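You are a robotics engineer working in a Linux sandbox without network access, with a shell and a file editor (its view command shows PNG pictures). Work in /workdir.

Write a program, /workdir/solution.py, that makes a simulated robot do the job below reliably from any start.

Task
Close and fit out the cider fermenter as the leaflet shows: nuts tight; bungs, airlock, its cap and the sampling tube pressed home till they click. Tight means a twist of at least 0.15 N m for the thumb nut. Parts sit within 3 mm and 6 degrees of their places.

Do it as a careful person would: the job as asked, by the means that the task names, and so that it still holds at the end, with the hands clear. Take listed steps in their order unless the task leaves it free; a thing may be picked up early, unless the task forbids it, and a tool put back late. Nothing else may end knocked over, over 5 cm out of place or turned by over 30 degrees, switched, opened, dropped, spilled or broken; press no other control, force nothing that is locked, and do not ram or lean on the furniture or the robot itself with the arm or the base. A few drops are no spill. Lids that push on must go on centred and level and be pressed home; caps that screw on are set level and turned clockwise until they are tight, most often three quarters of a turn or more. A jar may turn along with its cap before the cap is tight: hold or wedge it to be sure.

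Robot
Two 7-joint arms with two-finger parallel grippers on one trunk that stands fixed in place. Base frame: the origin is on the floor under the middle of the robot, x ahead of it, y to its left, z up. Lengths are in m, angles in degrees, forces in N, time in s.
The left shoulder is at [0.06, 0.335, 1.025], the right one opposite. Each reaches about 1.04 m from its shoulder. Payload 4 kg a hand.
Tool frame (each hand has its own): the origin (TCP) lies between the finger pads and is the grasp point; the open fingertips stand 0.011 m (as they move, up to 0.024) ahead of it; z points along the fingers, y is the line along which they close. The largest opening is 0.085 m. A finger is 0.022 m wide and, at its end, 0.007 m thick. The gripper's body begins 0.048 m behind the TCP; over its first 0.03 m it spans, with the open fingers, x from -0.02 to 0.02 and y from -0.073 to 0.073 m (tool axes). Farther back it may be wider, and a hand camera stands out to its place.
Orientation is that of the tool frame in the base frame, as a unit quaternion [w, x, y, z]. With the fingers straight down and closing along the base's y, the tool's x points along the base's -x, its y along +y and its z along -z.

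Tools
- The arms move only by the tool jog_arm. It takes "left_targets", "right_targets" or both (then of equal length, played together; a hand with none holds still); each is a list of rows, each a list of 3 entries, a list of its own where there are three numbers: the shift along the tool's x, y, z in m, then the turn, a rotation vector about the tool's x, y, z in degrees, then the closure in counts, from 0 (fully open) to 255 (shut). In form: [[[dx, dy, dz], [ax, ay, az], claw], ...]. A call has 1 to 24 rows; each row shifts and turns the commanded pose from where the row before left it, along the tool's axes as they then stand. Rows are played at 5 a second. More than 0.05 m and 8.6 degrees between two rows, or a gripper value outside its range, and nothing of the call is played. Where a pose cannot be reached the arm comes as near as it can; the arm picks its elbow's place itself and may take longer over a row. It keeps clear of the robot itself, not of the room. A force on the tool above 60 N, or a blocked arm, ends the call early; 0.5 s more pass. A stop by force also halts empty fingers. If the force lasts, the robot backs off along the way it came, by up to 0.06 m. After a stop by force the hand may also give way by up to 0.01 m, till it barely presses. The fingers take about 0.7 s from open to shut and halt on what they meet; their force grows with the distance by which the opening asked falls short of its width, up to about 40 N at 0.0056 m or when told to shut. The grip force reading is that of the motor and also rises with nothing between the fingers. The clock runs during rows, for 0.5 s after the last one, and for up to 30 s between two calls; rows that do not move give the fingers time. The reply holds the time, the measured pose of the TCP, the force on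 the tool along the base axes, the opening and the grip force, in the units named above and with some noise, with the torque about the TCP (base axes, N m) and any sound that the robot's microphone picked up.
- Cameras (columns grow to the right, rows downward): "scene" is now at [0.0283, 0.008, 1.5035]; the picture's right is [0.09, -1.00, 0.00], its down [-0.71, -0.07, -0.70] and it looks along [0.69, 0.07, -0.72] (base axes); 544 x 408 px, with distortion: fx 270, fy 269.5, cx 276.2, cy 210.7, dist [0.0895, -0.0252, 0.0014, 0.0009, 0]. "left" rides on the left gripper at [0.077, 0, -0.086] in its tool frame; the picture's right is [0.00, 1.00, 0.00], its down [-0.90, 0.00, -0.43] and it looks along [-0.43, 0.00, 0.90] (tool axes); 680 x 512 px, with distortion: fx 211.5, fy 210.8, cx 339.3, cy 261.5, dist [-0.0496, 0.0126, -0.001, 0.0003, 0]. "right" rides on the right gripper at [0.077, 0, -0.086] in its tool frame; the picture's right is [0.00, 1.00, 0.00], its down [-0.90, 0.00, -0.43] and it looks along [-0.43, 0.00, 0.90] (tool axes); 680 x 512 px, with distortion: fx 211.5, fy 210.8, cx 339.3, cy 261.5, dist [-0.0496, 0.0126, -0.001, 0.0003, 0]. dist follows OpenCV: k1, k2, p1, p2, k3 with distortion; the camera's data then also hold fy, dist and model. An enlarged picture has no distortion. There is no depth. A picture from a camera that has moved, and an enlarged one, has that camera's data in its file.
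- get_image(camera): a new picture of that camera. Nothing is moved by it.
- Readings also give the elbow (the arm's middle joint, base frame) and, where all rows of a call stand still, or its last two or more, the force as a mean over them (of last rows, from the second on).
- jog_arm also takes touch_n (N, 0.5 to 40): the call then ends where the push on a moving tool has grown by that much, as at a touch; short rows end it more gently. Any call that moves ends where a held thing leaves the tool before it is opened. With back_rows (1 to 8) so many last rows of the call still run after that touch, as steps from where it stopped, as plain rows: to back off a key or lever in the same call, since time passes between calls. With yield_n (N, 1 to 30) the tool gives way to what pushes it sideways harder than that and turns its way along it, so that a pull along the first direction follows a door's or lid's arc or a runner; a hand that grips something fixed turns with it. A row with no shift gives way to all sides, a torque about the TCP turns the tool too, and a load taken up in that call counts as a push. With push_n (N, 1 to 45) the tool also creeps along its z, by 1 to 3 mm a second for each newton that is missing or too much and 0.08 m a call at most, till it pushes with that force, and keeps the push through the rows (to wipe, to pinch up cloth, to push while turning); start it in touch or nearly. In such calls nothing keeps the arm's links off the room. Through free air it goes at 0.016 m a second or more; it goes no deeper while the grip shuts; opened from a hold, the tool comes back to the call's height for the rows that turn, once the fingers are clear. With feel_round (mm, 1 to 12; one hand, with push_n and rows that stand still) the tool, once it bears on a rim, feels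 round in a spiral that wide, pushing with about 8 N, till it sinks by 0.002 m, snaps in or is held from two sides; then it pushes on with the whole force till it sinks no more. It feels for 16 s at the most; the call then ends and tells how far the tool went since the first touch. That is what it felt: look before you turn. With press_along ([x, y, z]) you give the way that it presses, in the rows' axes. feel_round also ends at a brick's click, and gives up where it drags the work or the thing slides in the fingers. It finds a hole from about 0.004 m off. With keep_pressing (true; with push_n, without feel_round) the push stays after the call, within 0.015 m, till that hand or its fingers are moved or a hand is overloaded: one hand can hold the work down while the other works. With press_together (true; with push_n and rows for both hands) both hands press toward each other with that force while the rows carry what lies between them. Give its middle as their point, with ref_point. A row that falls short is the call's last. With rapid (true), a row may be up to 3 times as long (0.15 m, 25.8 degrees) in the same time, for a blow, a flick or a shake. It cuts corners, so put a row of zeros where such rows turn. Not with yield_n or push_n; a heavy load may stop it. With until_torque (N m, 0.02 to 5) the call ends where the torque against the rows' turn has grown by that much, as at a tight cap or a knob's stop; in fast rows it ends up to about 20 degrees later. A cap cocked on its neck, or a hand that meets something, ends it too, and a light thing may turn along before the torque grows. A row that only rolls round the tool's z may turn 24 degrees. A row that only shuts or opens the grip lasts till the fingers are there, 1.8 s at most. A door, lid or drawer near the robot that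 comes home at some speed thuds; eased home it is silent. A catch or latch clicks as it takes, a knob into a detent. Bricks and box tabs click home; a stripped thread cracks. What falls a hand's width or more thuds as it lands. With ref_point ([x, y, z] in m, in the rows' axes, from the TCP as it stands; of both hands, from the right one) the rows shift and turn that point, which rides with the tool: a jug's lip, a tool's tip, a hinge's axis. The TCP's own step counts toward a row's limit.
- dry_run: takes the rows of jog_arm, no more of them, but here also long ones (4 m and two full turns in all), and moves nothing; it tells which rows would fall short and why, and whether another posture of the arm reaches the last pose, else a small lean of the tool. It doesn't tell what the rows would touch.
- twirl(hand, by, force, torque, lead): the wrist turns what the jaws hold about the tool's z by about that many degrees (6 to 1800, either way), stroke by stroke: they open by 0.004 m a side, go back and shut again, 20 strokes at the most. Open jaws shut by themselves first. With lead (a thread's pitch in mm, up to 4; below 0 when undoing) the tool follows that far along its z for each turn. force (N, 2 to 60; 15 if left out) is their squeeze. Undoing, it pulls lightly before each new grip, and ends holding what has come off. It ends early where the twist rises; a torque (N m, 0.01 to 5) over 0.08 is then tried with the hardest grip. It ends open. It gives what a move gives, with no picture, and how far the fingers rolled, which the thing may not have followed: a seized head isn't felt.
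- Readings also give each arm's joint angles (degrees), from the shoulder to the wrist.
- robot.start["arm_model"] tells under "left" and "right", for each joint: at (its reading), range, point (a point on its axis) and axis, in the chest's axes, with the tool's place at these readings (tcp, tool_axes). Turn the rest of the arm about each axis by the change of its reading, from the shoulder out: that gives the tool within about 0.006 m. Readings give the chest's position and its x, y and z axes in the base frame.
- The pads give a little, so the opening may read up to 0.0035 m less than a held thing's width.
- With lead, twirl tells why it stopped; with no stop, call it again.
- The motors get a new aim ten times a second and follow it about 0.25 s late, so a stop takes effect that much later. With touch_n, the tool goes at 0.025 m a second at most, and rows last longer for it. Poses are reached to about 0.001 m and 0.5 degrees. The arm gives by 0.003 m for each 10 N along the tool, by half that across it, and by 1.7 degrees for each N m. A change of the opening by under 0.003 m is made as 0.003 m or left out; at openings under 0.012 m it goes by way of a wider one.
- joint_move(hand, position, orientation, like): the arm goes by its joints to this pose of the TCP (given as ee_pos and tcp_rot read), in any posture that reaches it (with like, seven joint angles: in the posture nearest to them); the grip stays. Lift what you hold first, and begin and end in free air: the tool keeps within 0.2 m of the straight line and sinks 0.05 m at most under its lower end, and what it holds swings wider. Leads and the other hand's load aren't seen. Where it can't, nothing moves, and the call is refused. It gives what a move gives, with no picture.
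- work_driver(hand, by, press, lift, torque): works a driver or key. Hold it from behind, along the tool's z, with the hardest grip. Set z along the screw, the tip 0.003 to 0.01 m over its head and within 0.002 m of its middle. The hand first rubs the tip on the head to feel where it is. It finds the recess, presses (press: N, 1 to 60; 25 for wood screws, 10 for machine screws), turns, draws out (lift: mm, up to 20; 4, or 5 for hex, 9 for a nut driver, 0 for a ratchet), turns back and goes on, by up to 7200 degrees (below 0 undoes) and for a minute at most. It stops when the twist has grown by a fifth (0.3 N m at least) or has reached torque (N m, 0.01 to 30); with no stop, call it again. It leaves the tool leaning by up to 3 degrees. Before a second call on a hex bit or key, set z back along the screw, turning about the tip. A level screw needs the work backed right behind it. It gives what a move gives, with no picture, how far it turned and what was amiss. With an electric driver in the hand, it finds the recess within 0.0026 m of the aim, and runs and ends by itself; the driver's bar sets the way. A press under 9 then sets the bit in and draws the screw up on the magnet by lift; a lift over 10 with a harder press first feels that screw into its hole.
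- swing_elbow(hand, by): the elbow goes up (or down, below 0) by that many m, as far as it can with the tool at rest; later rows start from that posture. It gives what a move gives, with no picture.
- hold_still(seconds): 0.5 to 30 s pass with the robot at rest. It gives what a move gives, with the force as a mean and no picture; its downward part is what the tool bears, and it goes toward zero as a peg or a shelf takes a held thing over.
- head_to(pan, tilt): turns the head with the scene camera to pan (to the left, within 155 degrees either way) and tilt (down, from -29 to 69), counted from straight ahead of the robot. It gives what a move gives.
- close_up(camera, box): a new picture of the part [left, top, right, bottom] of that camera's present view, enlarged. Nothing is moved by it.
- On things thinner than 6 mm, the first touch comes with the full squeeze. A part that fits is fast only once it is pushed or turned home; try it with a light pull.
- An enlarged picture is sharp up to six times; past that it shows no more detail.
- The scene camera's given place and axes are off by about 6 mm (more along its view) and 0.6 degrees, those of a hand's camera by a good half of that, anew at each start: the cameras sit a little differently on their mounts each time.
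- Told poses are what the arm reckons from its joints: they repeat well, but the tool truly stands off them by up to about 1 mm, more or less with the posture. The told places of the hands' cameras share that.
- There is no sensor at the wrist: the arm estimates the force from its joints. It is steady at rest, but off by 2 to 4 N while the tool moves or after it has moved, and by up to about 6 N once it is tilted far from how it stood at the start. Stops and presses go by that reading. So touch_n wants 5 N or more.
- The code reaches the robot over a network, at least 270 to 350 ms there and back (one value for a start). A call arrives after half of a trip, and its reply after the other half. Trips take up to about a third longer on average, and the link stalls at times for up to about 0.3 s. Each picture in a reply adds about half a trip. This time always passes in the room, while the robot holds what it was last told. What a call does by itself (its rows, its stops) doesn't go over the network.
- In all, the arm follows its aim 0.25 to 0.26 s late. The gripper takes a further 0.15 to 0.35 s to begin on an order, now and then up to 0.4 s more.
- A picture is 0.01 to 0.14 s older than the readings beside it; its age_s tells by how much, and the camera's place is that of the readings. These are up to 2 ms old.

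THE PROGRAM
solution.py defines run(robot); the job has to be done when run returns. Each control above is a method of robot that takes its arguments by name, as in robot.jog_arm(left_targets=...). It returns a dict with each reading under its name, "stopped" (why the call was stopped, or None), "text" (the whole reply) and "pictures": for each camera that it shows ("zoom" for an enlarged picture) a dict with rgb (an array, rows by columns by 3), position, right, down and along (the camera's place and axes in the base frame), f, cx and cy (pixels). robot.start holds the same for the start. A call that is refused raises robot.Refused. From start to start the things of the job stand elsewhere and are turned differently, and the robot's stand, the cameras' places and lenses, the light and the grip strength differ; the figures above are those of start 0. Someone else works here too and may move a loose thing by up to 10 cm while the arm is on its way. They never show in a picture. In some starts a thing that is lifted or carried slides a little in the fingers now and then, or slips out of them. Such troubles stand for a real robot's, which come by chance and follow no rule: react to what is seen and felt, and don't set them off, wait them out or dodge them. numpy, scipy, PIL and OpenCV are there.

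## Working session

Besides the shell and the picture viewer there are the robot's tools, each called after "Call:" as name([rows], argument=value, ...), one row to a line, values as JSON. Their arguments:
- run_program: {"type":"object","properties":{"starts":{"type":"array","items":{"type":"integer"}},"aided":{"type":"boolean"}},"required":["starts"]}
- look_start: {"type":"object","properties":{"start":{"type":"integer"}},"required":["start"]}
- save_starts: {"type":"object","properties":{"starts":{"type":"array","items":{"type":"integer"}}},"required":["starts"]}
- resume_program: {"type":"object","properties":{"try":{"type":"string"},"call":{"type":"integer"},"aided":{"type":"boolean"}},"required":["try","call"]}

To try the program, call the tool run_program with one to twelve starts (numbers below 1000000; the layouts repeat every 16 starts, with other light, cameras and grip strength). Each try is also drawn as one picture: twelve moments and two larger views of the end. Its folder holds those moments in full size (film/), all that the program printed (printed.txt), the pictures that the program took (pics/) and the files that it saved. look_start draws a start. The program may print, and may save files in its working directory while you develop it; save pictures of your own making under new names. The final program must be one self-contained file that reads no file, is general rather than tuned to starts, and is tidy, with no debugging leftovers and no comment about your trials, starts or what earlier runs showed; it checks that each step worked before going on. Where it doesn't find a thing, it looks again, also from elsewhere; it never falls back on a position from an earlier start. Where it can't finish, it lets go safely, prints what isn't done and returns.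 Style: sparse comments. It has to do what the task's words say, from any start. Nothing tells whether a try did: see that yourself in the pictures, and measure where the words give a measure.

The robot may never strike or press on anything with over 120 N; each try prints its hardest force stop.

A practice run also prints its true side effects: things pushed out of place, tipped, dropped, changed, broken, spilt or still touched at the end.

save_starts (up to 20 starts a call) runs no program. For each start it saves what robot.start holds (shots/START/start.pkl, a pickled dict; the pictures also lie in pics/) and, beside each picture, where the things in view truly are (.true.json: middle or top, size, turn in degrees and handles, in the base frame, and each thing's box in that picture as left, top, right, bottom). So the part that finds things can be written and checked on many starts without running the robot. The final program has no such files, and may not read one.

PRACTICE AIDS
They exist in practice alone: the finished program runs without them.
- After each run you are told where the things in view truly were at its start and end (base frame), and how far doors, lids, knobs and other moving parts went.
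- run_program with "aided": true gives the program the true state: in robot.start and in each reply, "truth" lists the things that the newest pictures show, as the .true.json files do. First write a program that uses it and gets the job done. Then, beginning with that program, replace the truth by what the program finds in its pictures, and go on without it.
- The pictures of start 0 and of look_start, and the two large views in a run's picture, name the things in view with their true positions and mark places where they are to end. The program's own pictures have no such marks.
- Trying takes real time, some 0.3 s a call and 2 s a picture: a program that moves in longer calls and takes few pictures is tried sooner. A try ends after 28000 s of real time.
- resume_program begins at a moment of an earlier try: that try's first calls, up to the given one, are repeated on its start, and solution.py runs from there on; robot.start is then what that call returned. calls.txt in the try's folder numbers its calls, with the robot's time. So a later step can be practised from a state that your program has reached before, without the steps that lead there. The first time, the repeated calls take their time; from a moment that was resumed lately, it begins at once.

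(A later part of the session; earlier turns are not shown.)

```bash
cd /workdir; cat src/d_fit.py src/e_find.py
```

```text
# ---------------------------------------------------------------- fitting shapes to pictures

# Ranges of log(red / green), log(green / blue) and log brightness, all against white.
COLOURS = {
    "red": (0.7, 9, -0.4, 0.42, -3, 1), "orange": (0.5, 1.4, 0.3, 1.3, -2.2, 1), "yellow": (0, 0.55, 0.62, 9, -2, 1),
    "green": (-9, -0.18, 0.05, 2, -2.8, 1), "blue": (-9, 0, -9, -0.3, -3, 1), "black": (-0.3, 0.3, -0.35, 0.25, -9, -1.0),
    "brass": (0.1, 0.9, 0.3, 9, -3, 1), "pale": (-0.3, 0.07, -0.2, 0.09, -1.3, 1),
    "white": (-0.08, 0.07, -0.1, 0.09, -0.8, 1), "board": (0.01, 0.15, 0.1, 0.3, -1.2, 0.5), "wood": (0.1, 0.45, 0.17, 0.7, -1.6, 0.5),
    "cloth": (0.35, 9, -0.3, 0.2, -2.2, 1),
}
MAP_CORNER, MAP_SIZE = np.array([0.42, -0.75]), np.array([0.75, 1.5])


def hues(rgb):
    red, green, blue = np.moveaxis(np.log(rgb.astype(np.float32) + 6), -1, 0)
    return np.stack([red - green, green - blue, np.maximum(np.maximum(red, green), blue)], -1)


def sample(image, uv):
    uv = uv.astype(np.float32)
    flat = uv.reshape(len(uv), -1, 2)
    out = cv2.remap(image, flat[..., 0], flat[..., 1], cv2.INTER_LINEAR, borderMode=cv2.BORDER_REPLICATE)
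    return out.reshape(uv.shape[:-1] + image.shape[2:])


class View:
    """An enlarged picture and the pose of its camera."""

    def __init__(self, camera, picture, mount, hands=(), white=None):
        self.camera, self.rgb, self.white = camera, picture["rgb"], white
        self.hands = self.screens = list(hands)
        axes = np.column_stack([picture[k] for k in ("right", "down", "along")])
        self.T = pose(Rotation.from_matrix(axes).as_matrix(), picture["position"]) @ mount
        self.f, self.centre = picture["f"], np.array([picture["cx"], picture["cy"]])
        self.size = np.array(self.rgb.shape[1::-1])
        self.tone = cv2.GaussianBlur(np.log(self.rgb.astype(np.float32) + 20), (0, 0), 0.7)
        self.hues = hues(cv2.GaussianBlur(self.rgb, (0, 0), 1.0))
        self.grains, self.masks = {}, {}

    @property
    def eye(self):
        return self.T[:3, 3]

    def project(self, P):
        x, y, z = self.T[:3, :3].T @ np.reshape(P, (-1, 3)).T - (self.eye @ self.T[:3, :3])[:, None]
        z = self.f / np.maximum(z, 1e-3)
        return np.stack([x * z + self.centre[0], y * z + self.centre[1]], -1).reshape(np.shape(P)[:-1] + (2,))

    def ray(self, uv):
        xy = (uv - self.centre) / self.f
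        return unit(np.concatenate([xy, np.ones_like(xy[..., :1])], -1) @ self.T[:3, :3].T)

    def on_level(self, uv, z):
        d = self.ray(uv)
        return self.eye + d * (z - self.eye[2]) / np.minimum(d[..., 2:], -1e-3)

    def pixel(self, P):
        """The size of a pixel at that place."""
        return max((P - self.eye) @ self.T[:3, 2], 0.02) / self.f

    def like(self, colour):
        if colour not in self.masks:
            low, high = np.reshape(COLOURS[colour], (3, 2)).T + self.white
            inside = np.minimum(self.hues - low, high - self.hues).min(-1)
            self.masks[colour] = np.clip(0.5 + inside / 0.04, 0, 1).astype(np.float32)
        return self.masks[colour]

    def covered(self, screens):
        """The pixels that these things take up."""
        mask = np.zeros(self.rgb.shape[:2], np.uint8)
        for shape, T in screens:
            for corners in apply(T, shape.corners) if isinstance(shape, Gripper) else shape.lumps(T):
                if ((corners - self.eye) @ self.T[:3, 2]).max() > 0.01:
                    cv2.fillConvexPoly(mask, cv2.convexHull(np.clip(self.project(corners), -9e3, 9e3).astype(np.int32)), 1)
        return mask > 0

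    def patches(self, mask, level, area):
        """The convex hulls of the parts of a mask that are larger than that area, in square metres."""
        hulls = np.zeros(mask.shape, np.uint8)
        for contour in cv2.findContours(mask.astype(np.uint8), cv2.RETR_EXTERNAL, cv2.CHAIN_APPROX_SIMPLE)[0]:
            if cv2.contourArea(contour) > 200 and cv2.contourArea(self.on_level(contour[:, 0], level)[:, :2].astype(np.float32)) > area:
                cv2.fillConvexPoly(hulls, cv2.convexHull(contour), 1)
        return hulls > 0

    def grain(self, blur):
        """How strongly edges run which way, as two pictures of the doubled angle."""
        blur = 1.4 ** round(np.log(max(blur, 1.0)) / np.log(1.4))
        if blur not in self.grains:
            tone = cv2.GaussianBlur(self.tone, (0, 0), min(blur / 2, 1.5))
            gx, gy = (cv2.Sobel(tone, cv2.CV_32F, *d, scale=1 / 8) for d in ((1, 0), (0, 1)))
            xx, xy, yy = ((a * b).sum(-1) for a, b in ((gx, gx), (gx, gy), (gy, gy)))
            field = np.dstack([xx - yy, 2 * xy]) / (xx + yy + 0.02 ** 2)[..., None]
            self.grains[blur] = cv2.GaussianBlur(field, (0, 0), blur) * max(blur / 2, 1.0)
        return self.grains[blur]

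    def framed(self, uv):
        u, v = uv[..., 0], uv[..., 1]
        return (u > 2) & (v > 2) & (u < self.size[0] - 3) & (v < self.size[1] - 3)

    def laid_flat(self, image, z, cell):
        """The image as a map of the table top at that level; rows run along x."""
        K = np.array([[self.f, 0, self.centre[0]], [0, self.f, self.centre[1]], [0, 0, 1]])
        H = K @ self.T[:3, :3].T @ np.column_stack([[0, cell, 0], [cell, 0, 0], [*MAP_CORNER, z] - self.eye])
        return cv2.warpPerspective(image, H, tuple((MAP_SIZE / cell).astype(int)[::-1]), flags=cv2.WARP_INVERSE_MAP)

    def shows(self, P):
        seen = self.framed(self.project(P))
        for shape, T in self.screens:
            back = inv(T)
            seen[seen] = ~shape.hides(apply(back, P[seen]), apply(back, self.eye))
        return seen


def outline(view, shape, T, count=150):
    """Edge points that the view should show, where they fall in it, and the normals there."""
    spacing = max(shape.radius * 6 / count, 2.5 * view.pixel(apply(T, shape.middle)))
    points, tangents = shape.edges(apply(inv(T), view.eye), spacing)
    P, D = apply(T, points), tangents @ T[:3, :3].T
    seen = view.shows(P)
    P, D = P[seen], D[seen]
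    uv = view.project(P)
    step = view.project(P + D * spacing) - uv
    length = norm(step) * view.pixel(apply(T, shape.middle))
    return P, uv, unit(step) @ [[0, 1], [-1, 0]], length


def nearest_edges(view, uv, normals, reach):
    """Offset along each normal to the likeliest edge, and how clear that edge is."""
    steps = np.arange(-int(reach) - 3, int(reach) + 4.0)
    across = normals @ [[0, 1], [-1, 0]]
    line = uv[:, None] + steps[:, None] * normals[:, None]
    a, b, c = [sample(view.tone, line + s * across[:, None]) for s in (-1.5, 0, 1.5)]
    tone = (a + b + c) / 3
    slope = norm(tone[:, 2:] - tone[:, :-2]) / 2
    skew = norm(c - a)[:, 1:-1] / 3
    mid = slope[:, 1:-1]
    clear = np.maximum(mid - 1.5 * skew[:, 1:-1], 0)
    clear = clear ** 2 / (clear ** 2 + 0.025 ** 2)
    peak = (mid >= slope[:, :-2]) & (mid > slope[:, 2:])
    merit = peak * clear * mid ** 0.3 * np.exp(-0.5 * (steps[2:-2] / (0.6 * reach)) ** 2)
    k, rows = merit.argmax(1), np.arange(len(uv))
    before, at, after = slope[rows, k], slope[rows, k + 1], slope[rows, k + 2]
    fine = np.clip(0.5 * (after - before) / np.maximum(2 * at - before - after, 1e-6), -0.5, 0.5)
    return steps[2:-2][k] + fine, clear[rows, k] * peak[rows, k]


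def doubled(normals):
    return np.stack([normals[..., 0] ** 2 - normals[..., 1] ** 2, 2 * normals[..., 0] * normals[..., 1]], -1)


def best_shift(view, shape, T, reach, depth=0.0):
    """The shift, up to the reach across the view and the depth along it, that lays the shape best on the edges."""
    _, uv, normals, length = outline(view, shape, T)
    if len(uv) < 5:
        return np.zeros(3)
    middle = apply(T, shape.middle)
    pixel, centre, away = view.pixel(middle), view.project(middle), middle - view.eye
    steps = np.linspace(-1, 1, 25) * reach / pixel
    grid = np.stack(np.meshgrid(steps, steps), -1).reshape(-1, 2)
    grain, found = view.grain(0.7 * (steps[1] - steps[0])), []
    for farther in np.linspace(-1, 1, 7) * depth / norm(away) if depth else [0.0]:
        match = np.sum(sample(grain, centre + (uv - centre) / (1 + farther) + grid[:, None]) * doubled(normals), -1) @ length
        match *= 1 - 0.1 * (norm(grid) / steps[-1]) ** 2
        found.append((match.max(), farther * away + view.T[:3, :2] @ grid[match.argmax()] * pixel))
    return max(found, key=lambda f: f[0])[1]


def twist(T, change, about):
    return shifted(turned(T, Rotation.from_rotvec(change[3:]).as_matrix(), about), change[:3])


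def doubt(shift, tilt, turn=None, axes=np.eye(3)):
    """Weights that tie a pose to its first guess; shifts in m and angles in degrees, along the axes."""
    angles = np.radians(np.ones(3) * (tilt if turn is None else [tilt, tilt, turn]))
    W = np.zeros((6, 6))
    W[:3, :3] = axes @ np.diag(1 / (np.ones(3) * shift) ** 2) @ axes.T
    W[3:, 3:] = axes @ np.diag(1 / angles ** 2) @ axes.T
    return W


class Fit:
    """Moves a shape till its edges lie on those of the pictures.

    Each view may shift a little; with mounts, the cameras' seats are corrected too."""

    SLACK = {"left": 0.0005, "right": 0.0005, "scene": 0.002}

    def __init__(self, shape, T, views, ties, reaches=(3, 2, 1.2, 0.7, 0.5, 0.5), slack=1.0, mounts=None,
                 search=0.0, count=150):
        self.shape, self.views, self.T = shape, views, T
        cameras = sorted({v.camera for v in views}) if mounts else []
        size = 6 + 3 * len(views) + 6 * len(cameras)
        shifts = [slice(6 + 3 * k, 9 + 3 * k) for k in range(len(views))]
        seats = {c: slice(size - 6 * k - 6, size - 6 * k) for k, c in enumerate(cameras)}
        prior, x = np.zeros((size, size)), np.zeros(size)
        prior[:6, :6] = ties
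        for view, k in zip(views, shifts):
            prior[k, k] = np.eye(3) / (slack * self.SLACK[view.camera]) ** 2
        for camera, k in seats.items():
            prior[k, k] = doubt(0.006, 0.6) if camera == "scene" else doubt(0.003, 0.35)
        told = [v.T for v in views]
        if search:
            for view, k in zip(views, shifts):
                for reach in (search, search / 3):
                    x[k] -= best_shift(view, shape, shifted(T, -x[k]), reach, reach)
                view.T = shifted(view.T, x[k])
        for reach in reaches:
            H, g = prior.copy(), -prior @ x
            for view, k in zip(views, shifts):
                P, J, off, weight = self.measure(view, reach / 1000, count)
                rows = np.zeros((len(P), size))
                rows[:, :6] = np.hstack([J, np.cross(P - apply(self.T, shape.middle), J)])
                rows[:, k] = -J
                if mounts:
                    R = view.T[:3, :3]
                    rows[:, seats[view.camera]] = -np.hstack([J @ R, np.cross(P - view.eye, J) @ R])
                H += rows.T @ (rows * weight[:, None])
                g += rows.T @ (off * weight)
            step = np.linalg.solve(H, g)
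            x += step
            self.T = twist(self.T, step[:6], apply(self.T, shape.middle))
            for view, first, k in zip(views, told, shifts):
                seat = twist(np.eye(4), x[seats[view.camera]], np.zeros(3)) if mounts else np.eye(4)
                view.T = shifted(first @ seat, x[k])
        self.spread = np.linalg.inv(H)[:6, :6]
        self.judge(count)
        self.poses = [v.T for v in views]
        for view, first in zip(views, told):
            view.T = first
        for camera, k in seats.items():
            mounts[camera] = mounts[camera] @ twist(np.eye(4), x[k], np.zeros(3))

    def measure(self, view, reach, count):
        P, uv, normals, length = outline(view, self.shape, self.T, count)
        if len(P) < 5:
            return np.zeros((0, 3)), np.zeros((0, 3)), np.zeros(0), np.zeros(0)
        pixel = view.pixel(apply(self.T, self.shape.middle))
        reach = max(reach / pixel, 2.0)
        off, clear = nearest_edges(view, uv, normals, reach)
        depth = (P - view.eye) @ view.T[:3, 2]
        J = np.column_stack([normals, -np.sum(normals * (uv - view.centre), 1) / view.f])
        J = J @ view.T[:3, :3].T * (view.f / depth)[:, None]
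        noise = max(1.2, 0.0003 / pixel, 0.25 * reach)
        weight = clear * length / length.max() / (1 + (off / (0.4 * reach)) ** 2) / noise ** 2
        return P, J, off, weight

    def judge(self, count):
        """Share of the edges that were found in each view, and the net length that they explain."""
        self.shares, self.lengths = [], []
        for view in self.views:
            P, uv, normals, length = outline(view, self.shape, self.T, count)
            found = np.zeros(len(P))
            if len(P):
                close = max(0.0003 / view.pixel(apply(self.T, self.shape.middle)), 0.9)
                off, clear = nearest_edges(view, uv, normals, 2 * close)
                found = clear * np.exp(-0.5 * (off / close) ** 2)
            self.lengths.append(length.sum())
            self.shares.append(found @ length / max(length.sum(), 1e-9))
        self.share = np.dot(self.shares, self.lengths) / max(sum(self.lengths), 1e-9)
        self.score = (self.share - 0.4) * sum(self.lengths)

    def keep(self):
        """Leaves the views where they agree with the shape."""
        for view, T in zip(self.views, self.poses):
            view.T = T
        return self


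# ---------------------------------------------------------------- finding shapes in pictures

def agreement(view, shape, poses, blur, screened=False):
    """How well edges and colours of the picture bear out each of some like poses, and how much of the shape shows."""
    first = poses[0]
    points, tangents, patches, colours = shape.sketch(apply(inv(first), view.eye))
    P, pixel = apply(first, points), view.pixel(apply(first, shape.middle))
    step = view.project(P + 0.001 * tangents @ first[:3, :3].T) - view.project(P)
    weights, shades = norm(step) / norm(step).sum(), np.full(len(patches), 1 / max(len(patches), 1))
    if screened:
        weights, shades = weights * view.shows(P), shades * view.shows(apply(first, patches))
    uv = view.project(apply(poses, points))
    edges = (np.sum(sample(view.grain(blur / pixel), uv) * doubled(unit(step)), -1) * view.framed(uv)) @ -weights
    uv, colour = view.project(apply(poses, patches)), np.zeros(len(poses))
    for name in set(colours):
        k = colours == name
        colour += (sample(view.like(name), uv[:, k]) * view.framed(uv[:, k])) @ shades[k]
    return edges, colour, shades.sum()


def colour_factor(share):
    return np.minimum(share + 0.45, 1) * np.minimum(share / 0.25, 1)


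def mouth_sign(views, shape, T):
    """Above zero if the ends of a cup are dark and light as its pose demands."""
    vote = 0.0
    for view in views:
        facing = unit(view.eye - apply(T, shape.middle)) @ T[:3, 2]
        end = apply(T, 0.003 * heading(np.arange(0, 360, 60.0)) + UP * shape.height * (facing > 0))
        wall = apply(T, shape.sketch(apply(inv(T), view.eye))[2])
        if view.shows(end).all() and len(wall):
            inside, around = (sample(view.hues[..., 2], view.project(P)[None]) for P in (end, wall))
            vote += facing * np.clip(np.median(inside) - np.percentile(around, 80) + 0.45, -0.3, 0.3)
    return vote


def attitudes(shape):
    """Ways in which a shape may stand or lie."""
    if not shape.round:
        return rot(UP, np.arange(0, 360, 6.0))
    step = 15 if shape.height > 0.05 else 30
    rings = [(8, 60)] if shape.hollow else [(25, 45), (55, 30), (85, step), (110, 30)]
    axes = [UP, *([] if shape.hollow else [-UP]), *[-sight(np.arange(0, 360.0, s), np.full(360 // s, t)) for t, s in rings]]
    return np.array([align(UP, axis) for axis in np.vstack(axes)])


def sight(towards, slant):
    """The direction that looks down, slanted towards an azimuth."""
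    slant = np.radians(slant)[..., None]
    return heading(np.asarray(towards, float)) * np.sin(slant) - UP * np.cos(slant)


def spots(views, shape, supports, count):
    """Places where a patch of the shape's colour and size shows in all views that look there."""
    main = shape.main
    cell = max(0.003, main.radius / 10)
    r = np.hypot(*np.mgrid[-20:21, -20:21]) * cell / main.radius
    inner, outer = (np.abs(r - 0.9) < 0.1, np.abs(r - 0.5) < 0.2) if shape.hollow else (r < 0.6, np.abs(r - 1.5) < 0.35)
    kernel = (inner / inner.sum() - 0.8 * outer / outer.sum()).astype(np.float32)
    images = []
    for view in views:
        free = ~view.covered([(s, T) for s, T in view.screens if s.solid])
        if shape.round:
            paper = view.patches(ndimage.binary_opening(free & (view.like("white") > 0.5), iterations=2), supports[0][0], 0.005)
            free &= ~ndimage.binary_dilation(paper, iterations=5)
        images.append(np.dstack([view.like(main.colour) * free, free]).astype(np.float32))
    rests = -((shape.skin(0.004) - main.middle) @ attitudes(shape)[:, 2].T).min(0)
    found = []
    for level, there in supports:
        for z in level + np.unique(np.round(rests / 0.008)) * 0.008:
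            votes = sum(view.laid_flat(image, z, cell) for view, image in zip(views, images))
            merit = cv2.filter2D(votes[..., 0] / (votes[..., 1] + 1.5), -1, kernel)
            peaks = np.argwhere((merit == cv2.dilate(merit, np.ones((7, 7)))) & (merit > 0.06))
            places = np.column_stack([MAP_CORNER + peaks * cell, np.full(len(peaks), z)])
            found += [(merit[i, j], p) for (i, j), p, ok in zip(peaks, places, there(places)) if ok]
    kept = []
    for _, place in sorted(found, key=lambda f: -f[0]):
        if len(kept) < count and all(norm((place - p)[:2]) > 0.9 * main.radius for p in kept):
            kept.append(place)
    return kept


def guesses(views, shape, spot, supports):
    """Likely poses of a shape near a spot, with their merits. Supports are levels and tests of where they lie."""
    main, found = shape.main, []
    steps = np.linspace(-1, 1, 9 if shape.round else 13) * main.radius * (0.6 if main.radius < 0.03 else 0.3)
    grid = np.stack(np.meshgrid(steps, steps, [0.0]), -1).reshape(-1, 3) + spot * (1, 1, 0)
    for R in attitudes(shape):
        rest = -((shape.skin(0.004) - main.middle) @ R[2]).min()
        places = [grid + UP * (level + rest) for level, there in supports if there(grid).any() and abs(level + rest - spot[2]) < 0.05]
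        if places:
            poses = pose(R, np.vstack(places) - R @ main.middle)
            edges, colour, _ = np.mean([np.broadcast_arrays(*agreement(v, shape, poses, 0.8 * (steps[1] - steps[0]))) for v in views], 0)
            merit = (edges + 0.2) * (colour_factor(colour) + 0.3 * colour)
            found.append((merit.max(), poses[merit.argmax()]))
    return found


def distinct(shape, found, count):
    """The best guesses that differ in their attitudes."""
    kept, k = [], 2 if shape.round else 0
    for merit, T in sorted(found, key=lambda f: -f[0]):
        if merit > 0.08 and len(kept) < count and all(angle(K[:3, k], T[:3, k]) > 40 for K in kept):
            kept.append(T)
    return kept


def home_in(shape, T, views, reach=0.006, turn=True):
    """Random steps, smaller and smaller, towards the pose that suits all views best."""
    dice = np.random.default_rng(1)
    for size in reach * np.array([1, 0.6, 0.35, 0.2]):
        pivot, steps = apply(T, shape.main.middle), dice.normal(size=(150, 3))
        steps[0] = 0
        for turning in {False, turn}:
            if turning:
                free = steps - np.outer(steps @ T[:3, 2], T[:3, 2]) if shape.round else steps * UP
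                turns = Rotation.from_rotvec(free * min(size / shape.main.radius * 0.8, 0.3)).as_matrix()
                poses = turned(T, turns, apply(T, shape.main.middle))
            else:
                poses = shifted(np.tile(T, (len(steps), 1, 1)), steps * size * (1, 1, 1 if shape.round else 0.4))
            scores = [agreement(view, shape, poses, max(size / 2, 0.001), True) for view in views]
            T = poses[np.argmax(sum(edges + 0.7 * colour for edges, colour, _ in scores))]
    return T
```

```bash
cd /workdir; cat src/f_rig.py src/g_paths.py src/h_grips.py
```

```text
# ---------------------------------------------------------------- the robot

def fingertip(gap):
    """How far the fingertips stand ahead of the TCP."""
    return 0.024 - 0.057 + np.sqrt(0.057 ** 2 - (gap / 2 - 0.006) ** 2)


class Gripper:
    """Boxes round the fingers, the palm, the camera and the wrist, in the tool frame."""

    solid = True

    def __init__(self, gap, camera=True, tip=None):
        g, tip = gap / 2, fingertip(gap) if tip is None else tip
        finger = [[-0.011, g, tip - 0.038, 0.011, g + 0.007, tip],
                  [-0.0135, g + 0.002, tip - 0.052, 0.0135, g + 0.018, tip - 0.034],
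                  [-0.0195, g - 0.004, tip - 0.078, 0.0195, g + 0.027, tip - 0.048]]
        boxes = np.array(finger + [[a, -e, c, d, -b, f] for a, b, c, d, e, f in finger])
        body = [[-0.02, -0.063 - g / 4, -0.105, 0.02, 0.063 + g / 4, -0.05],
                [-0.036, -0.043, -0.15, 0.036, 0.043, -0.08],
                [-0.058, -0.025, -0.125, -0.02, 0.025, -0.076],
                [-0.045, -0.045, -0.35, 0.045, 0.045, -0.14]]
        lens = [[0.02, -0.025, -0.13, 0.102, 0.025, -0.076], [0.02, -0.048, -0.175, 0.085, 0.048, -0.128]]
        boxes = np.vstack([boxes, body] + lens * camera)
        self.centres, self.halves = (boxes[:, :3] + boxes[:, 3:]) / 2, (boxes[:, 3:] - boxes[:, :3]) / 2
        signs = np.array([[x, y, z] for x in (-1, 1) for y in (-1, 1) for z in (-1, 1)])
        self.corners = self.centres[:, None] + self.halves[:, None] * signs

    def tightness(self, points, strictness=1.0):
        """Zero if the points are well clear of the hand, more as they come close, and infinite if they are in its way."""
        points = points[(np.abs(points[:, 1]) < 0.1) & (points[:, 2] < 0.04) & (np.abs(points[:, 0] - 0.02) < 0.1)]
        out = np.maximum(np.abs(points[:, None] - self.centres) - self.halves, 0)
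        least = np.array([1.5, 2, 2.5] * 2 + [4, 6, 6, 8, 6, 8])[:len(self.centres)] / 1000 * strictness
        share = (np.sqrt(np.einsum("ijk,ijk->ij", out, out).min(0, initial=1.0)) / least).min()
        return np.inf if share < 1 else 1.5 * max(1 - (share - 1) / 3, 0) ** 2

    def skin(self):
        points = []
        for centre, half in zip(self.centres, self.halves):
            counts = (half * 2 / (0.003 if half[1] < 0.016 else 0.008)).astype(int) + 2
            grid = np.stack(np.meshgrid(*[np.linspace(-1, 1, n) for n in counts]), -1).reshape(-1, 3)
            points.append(centre + half * grid[np.abs(grid).max(1) == 1])
        return np.vstack(points)

    def hides(self, points, eye):
        rays = (eye - points)[:, None] + 1e-12
        a = (self.centres - self.halves - 0.0005 - points[:, None]) / rays
        b = (self.centres + self.halves + 0.0005 - points[:, None]) / rays
        enter, leave = np.minimum(a, b).max(-1), np.maximum(a, b).min(-1)
        return ((enter < leave) & (leave > 0) & (enter < 1)).any(1)


def hand_balls(gap):
    """Balls (x, y, z, radius) that cover the hand, in the tool frame."""
    g, tip = gap / 2, fingertip(gap)
    half = [[0, g + 0.004, tip - 0.01, 0.015], [0, g + 0.008, tip - 0.032, 0.018], [0, g + 0.012, tip - 0.06, 0.026],
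            [0, 0.045, -0.08, 0.033], [0.06, 0.025, -0.15, 0.036]]
    middle = [[0, 0, z, 0.05] for z in (-0.1, -0.135, -0.175, -0.22, -0.265, -0.31)]
    middle += [[0.078, 0, -0.1, 0.034], [-0.04, 0, -0.1, 0.034]]
    return np.array([[x, side * y, z, r] for x, y, z, r in half for side in (1, -1)] + middle)


class Rig:
    """The robot's controls, in poses of the base frame."""

    def __init__(self, robot):
        self.robot, self.state = robot, robot.start
        self.arms = {hand: Arm(hand, robot.start) for hand in HANDS}
        self.claw = {hand: 0 for hand in HANDS}
        self.lenses = robot.start["pictures"]
        self.mounts = {camera: np.eye(4) for camera in self.lenses}
        self.whites = {camera: None for camera in self.lenses}

    def call(self, name, **arguments):
        reply = getattr(self.robot, name)(**arguments)
        if "time" in reply:
            self.state = reply
        return reply

    def tool(self, hand):
        w, x, y, z = self.state[hand + "_tcp_rot"]
        return pose(Rotation.from_quat([x, y, z, w]).as_matrix(), self.state[hand + "_ee_pos"])

    def joints(self, hand):
        return np.array(self.state[hand + "_joint angles"], float)

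    def gap(self, hand):
        return float(self.state[hand + "_finger_gap"])

    def force(self, hand):
        return np.array(self.state[hand + "_wrist_force"], float)

    def rows(self, hand, path, step=0.04, first=None):
        A, rows = self.tool(hand) if first is None else first, []
        for B in path:
            D = inv(A) @ B
            count = int(max(norm(D[:3, 3]) / step, np.degrees(norm(rotvec(D[:3, :3]))) / 8)) + 1
            stops = [between(A, B, k / count) for k in range(count + 1)]
            for D in (inv(P) @ Q for P, Q in zip(stops, stops[1:])):
                rows.append([D[:3, 3].tolist(), np.degrees(rotvec(D[:3, :3])).tolist(), self.claw[hand]])
            A = B
        return rows

    def play(self, hand, rows, **options):
        for k in range(0, len(rows), 24):
            reply = self.call("jog_arm", **{hand + "_targets": rows[k:k + 24]}, **options)
            if reply["stopped"]:
                break
        return reply

    def still(self, hand, count):
        return [[[0, 0, 0], [0, 0, 0], self.claw[hand]]] * count

    def slide(self, hand, *path, step=0.04, **options):
        return self.play(hand, self.rows(hand, path, step), **options)

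    def settle(self, hand, T, step=0.02):
        """Goes to a pose in free air, and makes up for what the arm fell short."""
        for _ in range(3):
            reply = self.slide(hand, T, step=step)
            off = inv(self.tool(hand)) @ T
            if reply["stopped"] or (norm(off[:3, 3]) < 0.0003 and norm(rotvec(off[:3, :3])) < 0.004):
                break
        if reply["stopped"] or norm(off[:3, 3]) > 0.003:
            raise Trouble(f"the {hand} hand did not get to its place ({reply['stopped']})")

    def open_to(self, hand, gap):
        self.claw[hand] = int(np.clip(round(255 * (1 - gap / MAX_GAP)), 0, 255))
        return self.play(hand, self.still(hand, 2))

    def swing(self, hand, T, joints):
        x, y, z, w = Rotation.from_matrix(T[:3, :3]).as_quat()
        return self.call("joint_move", hand=hand, position=T[:3, 3].tolist(), orientation=[w, x, y, z], like=joints.tolist())

    def camera_pose(self, camera):
        if camera in HANDS:
            return self.tool(camera) @ pose(CAMERA_AXES, CAMERA_AT)
        lens = self.lenses[camera]
        return pose(np.column_stack([lens[k] for k in ("right", "down", "along")]), lens["position"])

    def picture(self, camera, points, border=0.01):
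        """An enlarged view round the points, or None if they lie outside the camera's sight."""
        lens, X = self.lenses[camera], apply(inv(self.camera_pose(camera)), np.atleast_2d(points))
        if X[:, 2].min() < 0.02:
            return None
        xy = X[:, :2] / X[:, 2:]
        r2 = np.minimum(np.sum(xy ** 2, 1, keepdims=True), 3.5)
        uv = [lens["cx"], lens["cy"]] + lens["f"] * xy * (1 + lens["dist"][0] * r2 + lens["dist"][1] * r2 ** 2)
        size, middle = np.array(lens["rgb"].shape[1::-1]), (uv.min(0) + uv.max(0)) / 2
        if np.any((middle < 0) | (middle > size)):
            return None
        share = np.clip(((np.ptp(uv, axis=0) + 2 * lens["f"] * border / X[:, 2].mean()) / size).max(), 1 / 6, 0.95)
        corner = np.clip(middle - share * size / 2, 0, size * (1 - share))
        box = [int(v) for v in (*corner, *(corner + share * size))]
        picture = self.call("close_up", camera=camera, box=box)["pictures"]["zoom"]
        hands = [(Gripper(self.gap(hand), hand != camera), self.tool(hand)) for hand in HANDS]
        return View(camera, picture, self.mounts[camera], hands, self.whites[camera])


# ---------------------------------------------------------------- getting about

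class Thing:
    def __init__(self, name, shape, T):
        self.name, self.shape, self.T = name, shape, T

    @property
    def points(self):
        return apply(self.T, self.shape.skin(0.004))

    @property
    def middle(self):
        return apply(self.T, self.shape.middle)


class Mover(Rig):
    """Moves the arms so that they keep off the table and what stands on it."""

    MARGIN = 0.025

    def __init__(self, robot):
        super().__init__(robot)
        self.things, self.clutter, self.table = {}, np.zeros((0, 3)), None
        self.held = {hand: None for hand in HANDS}
        self.dice = np.random.default_rng(0)

    def obstacles(self, *without, fine=False):
        clouds = [apply(t.T, t.shape.skin(0.002 if fine and t.shape.round else 0.004)) for name, t in self.things.items() if name not in without]
        return np.vstack(clouds + [self.clutter, np.zeros((1, 3))])

    def balls(self, hand, joints, gap=None, fingers=True):
        """Centres and radii of balls that cover the arm and its load, in each posture."""
        T, elbow, wrist = self.arms[hand].forward(joints)
        balls = hand_balls(self.gap(hand) if gap is None else gap)[0 if fingers else 8:]
        if self.held[hand] and fingers:
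            load = self.held[hand].points
            load = load[np.unique(np.round(load / 0.012), axis=0, return_index=True)[1]]
            balls = np.vstack([balls, np.column_stack([load, np.full(len(load), 0.004)])])
        shoulder = self.arms[hand].shoulder
        links = [wrist + s * (elbow - wrist) for s in np.linspace(0.15, 1, 6)] + [elbow + s * (shoulder - elbow) for s in (0.2, 0.4)]
        centres = np.concatenate([apply(T, balls[:, :3]), np.stack(links, 1)], 1)
        return centres, np.concatenate([balls[:, 3], np.full(len(links), 0.055)])

    def room_for(self, hand, other_at=None, without=()):
        """A function that tells how much room the arm has in each of some postures."""
        tree = cKDTree(self.obstacles(*without), balanced_tree=False, compact_nodes=False)
        other = OTHER[hand]
        others, sizes = self.balls(other, (self.joints(other) if other_at is None else other_at)[None])

        def room(joints, gap=None, fingers=True):
            centres, radii = self.balls(hand, joints, gap, fingers)
            free = np.minimum(tree.query(centres, distance_upper_bound=0.1)[0], 0.1)
            free = np.minimum(free, centres[..., 2] - self.table)
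            apart = cdist(centres.reshape(-1, 3), others[0]) - sizes
            free = np.minimum(free, apart.min(1).reshape(free.shape) - 0.015)
            trunk = np.maximum(centres[..., 0] - 0.15, np.abs(centres[..., 1]) - 0.2)
            return (np.minimum(free, trunk) - radii).min(1)
        return room

    def way_is_clear(self, hand, postures, room, ends):
        way = np.vstack([np.linspace(a, b, int(np.abs(b - a).max() / 2.5) + 2) for a, b in zip(postures, postures[1:])])
        tcp = self.arms[hand].forward(way)[0][:, :3, 3]
        if self.held[hand] and tcp[:, 0].min() < min(tcp[0, 0], tcp[-1, 0], 0.58) - 0.03:
            return False
        need = np.minimum(ends[0] + 0.25 * norm(tcp - tcp[0]), ends[1] + 0.25 * norm(tcp - tcp[-1]))
        need = np.minimum(need - 0.003, self.MARGIN)
        return (room(way[::5]) > need[::5]).all() and (room(way) > need).all()

    def ways(self, hand, goal):
        """Clear ways through joint space, the short ones first."""
        arm, start, room = self.arms[hand], self.joints(hand), self.room_for(hand)
        ends = room(np.array([start, goal]))
        if self.way_is_clear(hand, [start, goal], room, ends):
            yield [goal]
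        for spread, stops in ((8, 1), (20, 1), (15, 2), (35, 2)):
            shares = np.sort(self.dice.uniform(0.0, 1.0, (150, stops, 1)), 1)
            vias = start + shares * (goal - start) + spread * self.dice.normal([0, -0.8, 0, 0, 0, 0, 0], 1, (150, stops, 7))
            vias = np.clip(vias, arm.limits[:, 0] + 6, arm.limits[:, 1] - 6)
            options = [[start, *via, goal] for via in vias if room(via).min() > self.MARGIN]
            for postures in sorted(options, key=lambda p: np.abs(np.diff(p, axis=0)).max(1).sum() + 0.2 * np.abs(np.diff(p, axis=0)).sum()):
                if self.way_is_clear(hand, postures, room, ends):
                    yield postures[1:]

    def legs(self, hand, a, b):
        """Splits a straight way in joint space into legs that stay near their chords."""
        tcp = self.arms[hand].forward(np.linspace(a, b, 15))[0][:, :3, 3]
        if norm(tcp - np.linspace(tcp[0], tcp[-1], 15)).max() < 0.14 and tcp[:, 2].min() > min(tcp[0, 2], tcp[-1, 2]) - 0.03:
            return [b]
        return self.legs(hand, a, (a + b) / 2) + self.legs(hand, (a + b) / 2, b)

    def travel(self, hand, T, goal=None, alone=False):
        """Moves through joint space; the other arm makes way if it has to."""
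        arm = self.arms[hand]
        if goal is None:
            goal, cost = (x[0] for x in arm.solve(T, self.joints(hand)))
            if not np.isfinite(cost):
                raise Trouble(f"the {hand} hand cannot reach its goal")
        if not alone:
            way, aside = np.linspace(self.joints(hand), goal, 12)[2:], self.parking(OTHER[hand])[1]
            if np.any(self.room_for(hand)(way) < np.minimum(self.room_for(hand, aside)(way) - 0.001, self.MARGIN)):
                self.park(OTHER[hand])
        for _ in range(4):
            start = self.joints(hand)
            way = next(self.ways(hand, goal), None)
            if way is None:
                break
            stops = [q for a, b in zip([start] + way, way) for q in self.legs(hand, a, b)]
            try:
                for q in stops:
                    reply = self.swing(hand, T if q is stops[-1] else arm.forward(q)[0], q)
                    if reply["stopped"]:
                        raise Trouble(f"the {hand} arm was stopped on its way: {reply['stopped']}")
                return
            except self.robot.Refused:
                continue
        raise Trouble(f"no clear way for the {hand} arm")

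    def look(self, hand, target, sights, distances, spread=0.0, faults=None):
        """Brings the hand's camera to look at the target along one of the sights; faults weigh against each."""
        sights = np.atleast_2d(sights)
        faults = np.zeros(len(sights)) if faults is None else faults
        half = np.degrees(np.arctan(spread / min(distances)))
        poses, costs = [], []
        for line, fault in zip(sights, faults):
            base = rot(line, np.arange(0, 360, 30.0)) @ tool_axes(azimuth(line), angle(line, -UP))
            for aim in np.unique(np.clip([0, 20, 40], half - 18, max(40 - half, half - 18))):
                R = base @ rot([0, 1, 0], aim)
                poses += [pose(R, target - d * line - R @ CAMERA_AT) for d in distances]
                costs += [np.full(len(R), fault + 4 * (d - distances[0])) for d in distances]
        poses = np.vstack(poses)
        joints, cost = self.arms[hand].solve(poses, self.joints(hand))
        cost += np.concatenate(costs)
        order = np.argsort(cost)[:min(np.isfinite(cost).sum(), 600)]
        if len(order):
            order = order[self.room_for(hand, self.parking(OTHER[hand])[1])(joints[order], MAX_GAP) > self.MARGIN]
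        if not len(order):
            raise Trouble(f"the {hand} hand finds no place to look from")
        free = self.room_for(hand)(joints[order], MAX_GAP) > self.MARGIN
        best = order[np.argmin(cost[order] + 1.5 * ~free)]
        self.travel(hand, poses[best], joints[best])

    def parking(self, hand):
        T = pose(tool_axes(-15.0 * SIDE[hand], 35.0), [0.5, 0.52 * SIDE[hand], self.table + 0.36])
        return T, self.arms[hand].solve(T)[0][0]

    def park(self, hand):
        T, joints = self.parking(hand)
        if np.abs(self.joints(hand) - joints).max() > 8:
            self.travel(hand, T, joints, alone=True)


# ---------------------------------------------------------------- choosing grips

SPINS = pose(rot(UP, np.arange(0, 360, 15.0)))
PLAY = 0.005


def backed(T, by):
    return shifted(T, -by * T[..., :3, 2])


class Grips:
    """Ways to take a part between the pads: tool poses in the part's frame, their widths and their faults."""

    def __init__(self, G, width, cost, kind):
        self.G, self.width, self.cost, self.kind = G, width, cost, kind
        self.tips = np.array([[[x, y * (w / 2 + 0.004), fingertip(w) - z] for x in (-0.011, 0.011) for y in (-1, 1) for z in (0, 0.036)]
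                              for w in width]).reshape(-1, 8, 3)

    def only(self, chosen):
        return Grips(self.G[chosen], self.width[chosen], self.cost[chosen], self.kind[chosen])

    def lowest(self):
        return (self.tips @ self.G[:, 2, :3, None])[..., 0].min(1) + self.G[:, 2, 3]

    @classmethod
    def on_bands(cls, shape, bands):
        tilts = [0, 5, 10, 15, 20, 27, 35, 45, 60, 75, 90, 105, 120, 135, 150, 165] if shape.round else [0, 8, 14, 20, 28]
        tilts += [-t for t in tilts[1:]] + [180] * shape.round
        asides, depths = (0, -3, 3, -6, 6, -10, 10, -14, 14), (-5, -3, -1, 0.5, 2, 3.5, 5, 7, 9, 12, 15)
        offsets, found = np.array([[x, 0, -d] for x in asides for d in depths]) / 1000, []
        for band in np.array([[*b, 0, 0][:5] for b in bands]) / 1000:
            length, width, centre = band[1] - band[0], band[2], np.array([*band[3:], band[:2].mean()])
            for tilt in tilts:
                R = tool_axes(0.0, float(tilt))
                x, _, z = np.moveaxis(offsets[:, None] + np.linspace(-0.5, 0.5, 40)[:, None] * length * R[2], -1, 0)
                inside = np.minimum(0.011 - np.abs(x), np.minimum(-z, 0.034 + z))
                contact = length * np.clip(0.5 + inside / 0.001, 0, 1).mean(1)
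                cost = 2.5 * np.maximum(1 - contact / 0.014, 0) ** 2 + np.maximum(1 - inside.max(1) / 0.007, 0) ** 2 + np.abs(offsets[:, 0]) * 10
                G = pose(R, -(offsets + UP * fingertip(width)) @ R.T)
                order = [k for k in np.argsort(cost) if contact[k] > 0.004 and inside[k].max() > 0.003 and (shape.round or not offsets[k, 0])]
                for spun in pose(p=centre) @ SPINS[:1 if shape.round else None]:
                    levers = 0 if shape.round else 25 * abs((shape.middle * (1, 0.5, 1) - centre) @ spun[:3, 0])
                    kind = len(found) and found[-1][3] + 1
                    found += [(spun @ G[k], width, cost[k] + levers, kind) for k in order]
        return cls(*map(np.array, zip(*found)))


class Site:
    """How well a hand can hold a part at one pose, for each grip and each spin about the part's axis."""

    def __init__(self, mover, hand, grips, thing, lift, floor, without):
        self.arm, self.grips, self.thing, self.lift = mover.arms[hand], grips, thing, lift
        self.tools = thing.T @ SPINS[:None if thing.shape.round else 1] @ grips.G[:, None]
        self.cloud = mover.obstacles(*without, fine=True)
        self.cloud = self.cloud[norm(self.cloud - thing.middle) < 0.3]
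        tips = grips.tips[:, None] @ np.swapaxes(self.tools[..., :3, :3], -1, -2) + self.tools[..., None, :3, 3]
        low = (tips[..., 2] - floor(tips)).min(-1)
        slack = np.minimum(self.arm.slack(self.tools), self.arm.slack(shifted(self.tools, lift)))
        self.cost = 0.8 * np.maximum(1 - low / 0.004, 0) ** 2 + np.maximum(1 - slack / 0.03, 0) ** 2
        self.cost[(low < 0.0012) | (slack < 0.004)] = np.inf
        self.joints = np.zeros((grips.kind.max(initial=0) + 1, self.cost.shape[1], 7))
        faults = np.full(self.joints.shape[:2], np.inf)
        rows, spins = np.nonzero(np.isfinite(self.cost))
        first = np.unique(grips.kind[rows] * len(SPINS) + spins, return_index=True)[1]
        if len(first):
            rows, spins = rows[first], spins[first]
            joints, cost = self.arm.solve(self.tools[rows, spins])
            lifted, more = self.arm.solve(shifted(self.tools[rows, spins], lift), joints[:, None])
            room = mover.room_for(hand, mover.parking(OTHER[hand])[1], without)(joints, fingers=False)
            cost = (cost + more) / 2 + np.maximum(1 - room / 0.02, 0) ** 2 * 0.5
            cost[(room < -0.004) | (np.abs(lifted - joints).max(1) > 50)] = np.inf
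            self.joints[grips.kind[rows], spins], faults[grips.kind[rows], spins] = joints, cost
        self.cost += faults[grips.kind]

    def best(self, k, strictness=1.0):
        """Cost, tool pose and joint angles of the best spin at which the hand is clear of everything."""
        width, found = self.grips.width[k], (np.inf, None, None)
        hand = Gripper(width + 2 * PLAY, tip=fingertip(width))
        for s in np.argsort(self.cost[k])[:8]:
            if self.cost[k, s] < found[0]:
                cost = self.cost[k, s] + hand.tightness(apply(inv(self.tools[k, s]), self.cloud), strictness)
                if cost < found[0]:
                    found = (cost, self.tools[k, s], self.joints[self.grips.kind[k], s])
        return found


def ranked(grips, sites, tries=70, patience=3):
    """Grips that suit all these sites, the best first, each with what the sites make of it."""
    hope, found = grips.cost + sum(site.cost.min(1) for site in sites), []
    for _ in range(tries if len(hope) else 0):
        k = hope.argmin()
        if hope[k] == np.inf or (len(found) > patience and hope[k] > min(f[0] for f in found) + 0.3):
            break
        hope[k] = np.inf
        hope[grips.kind == grips.kind[k]] += 0.12 if patience < tries else 0.4
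        outcomes = []
        if Gripper(grips.width[k] + 0.002).tightness(apply(inv(grips.G[k]), sites[0].thing.shape.skin(0.004)), 0.3) == np.inf:
            continue
        for site in sites:
            outcomes.append(site.best(k))
            if outcomes[-1][0] == np.inf:
                break
        else:
            found.append((grips.cost[k] + sum(o[0] for o in outcomes), k, outcomes))
    return sorted(found, key=lambda f: f[0])
```

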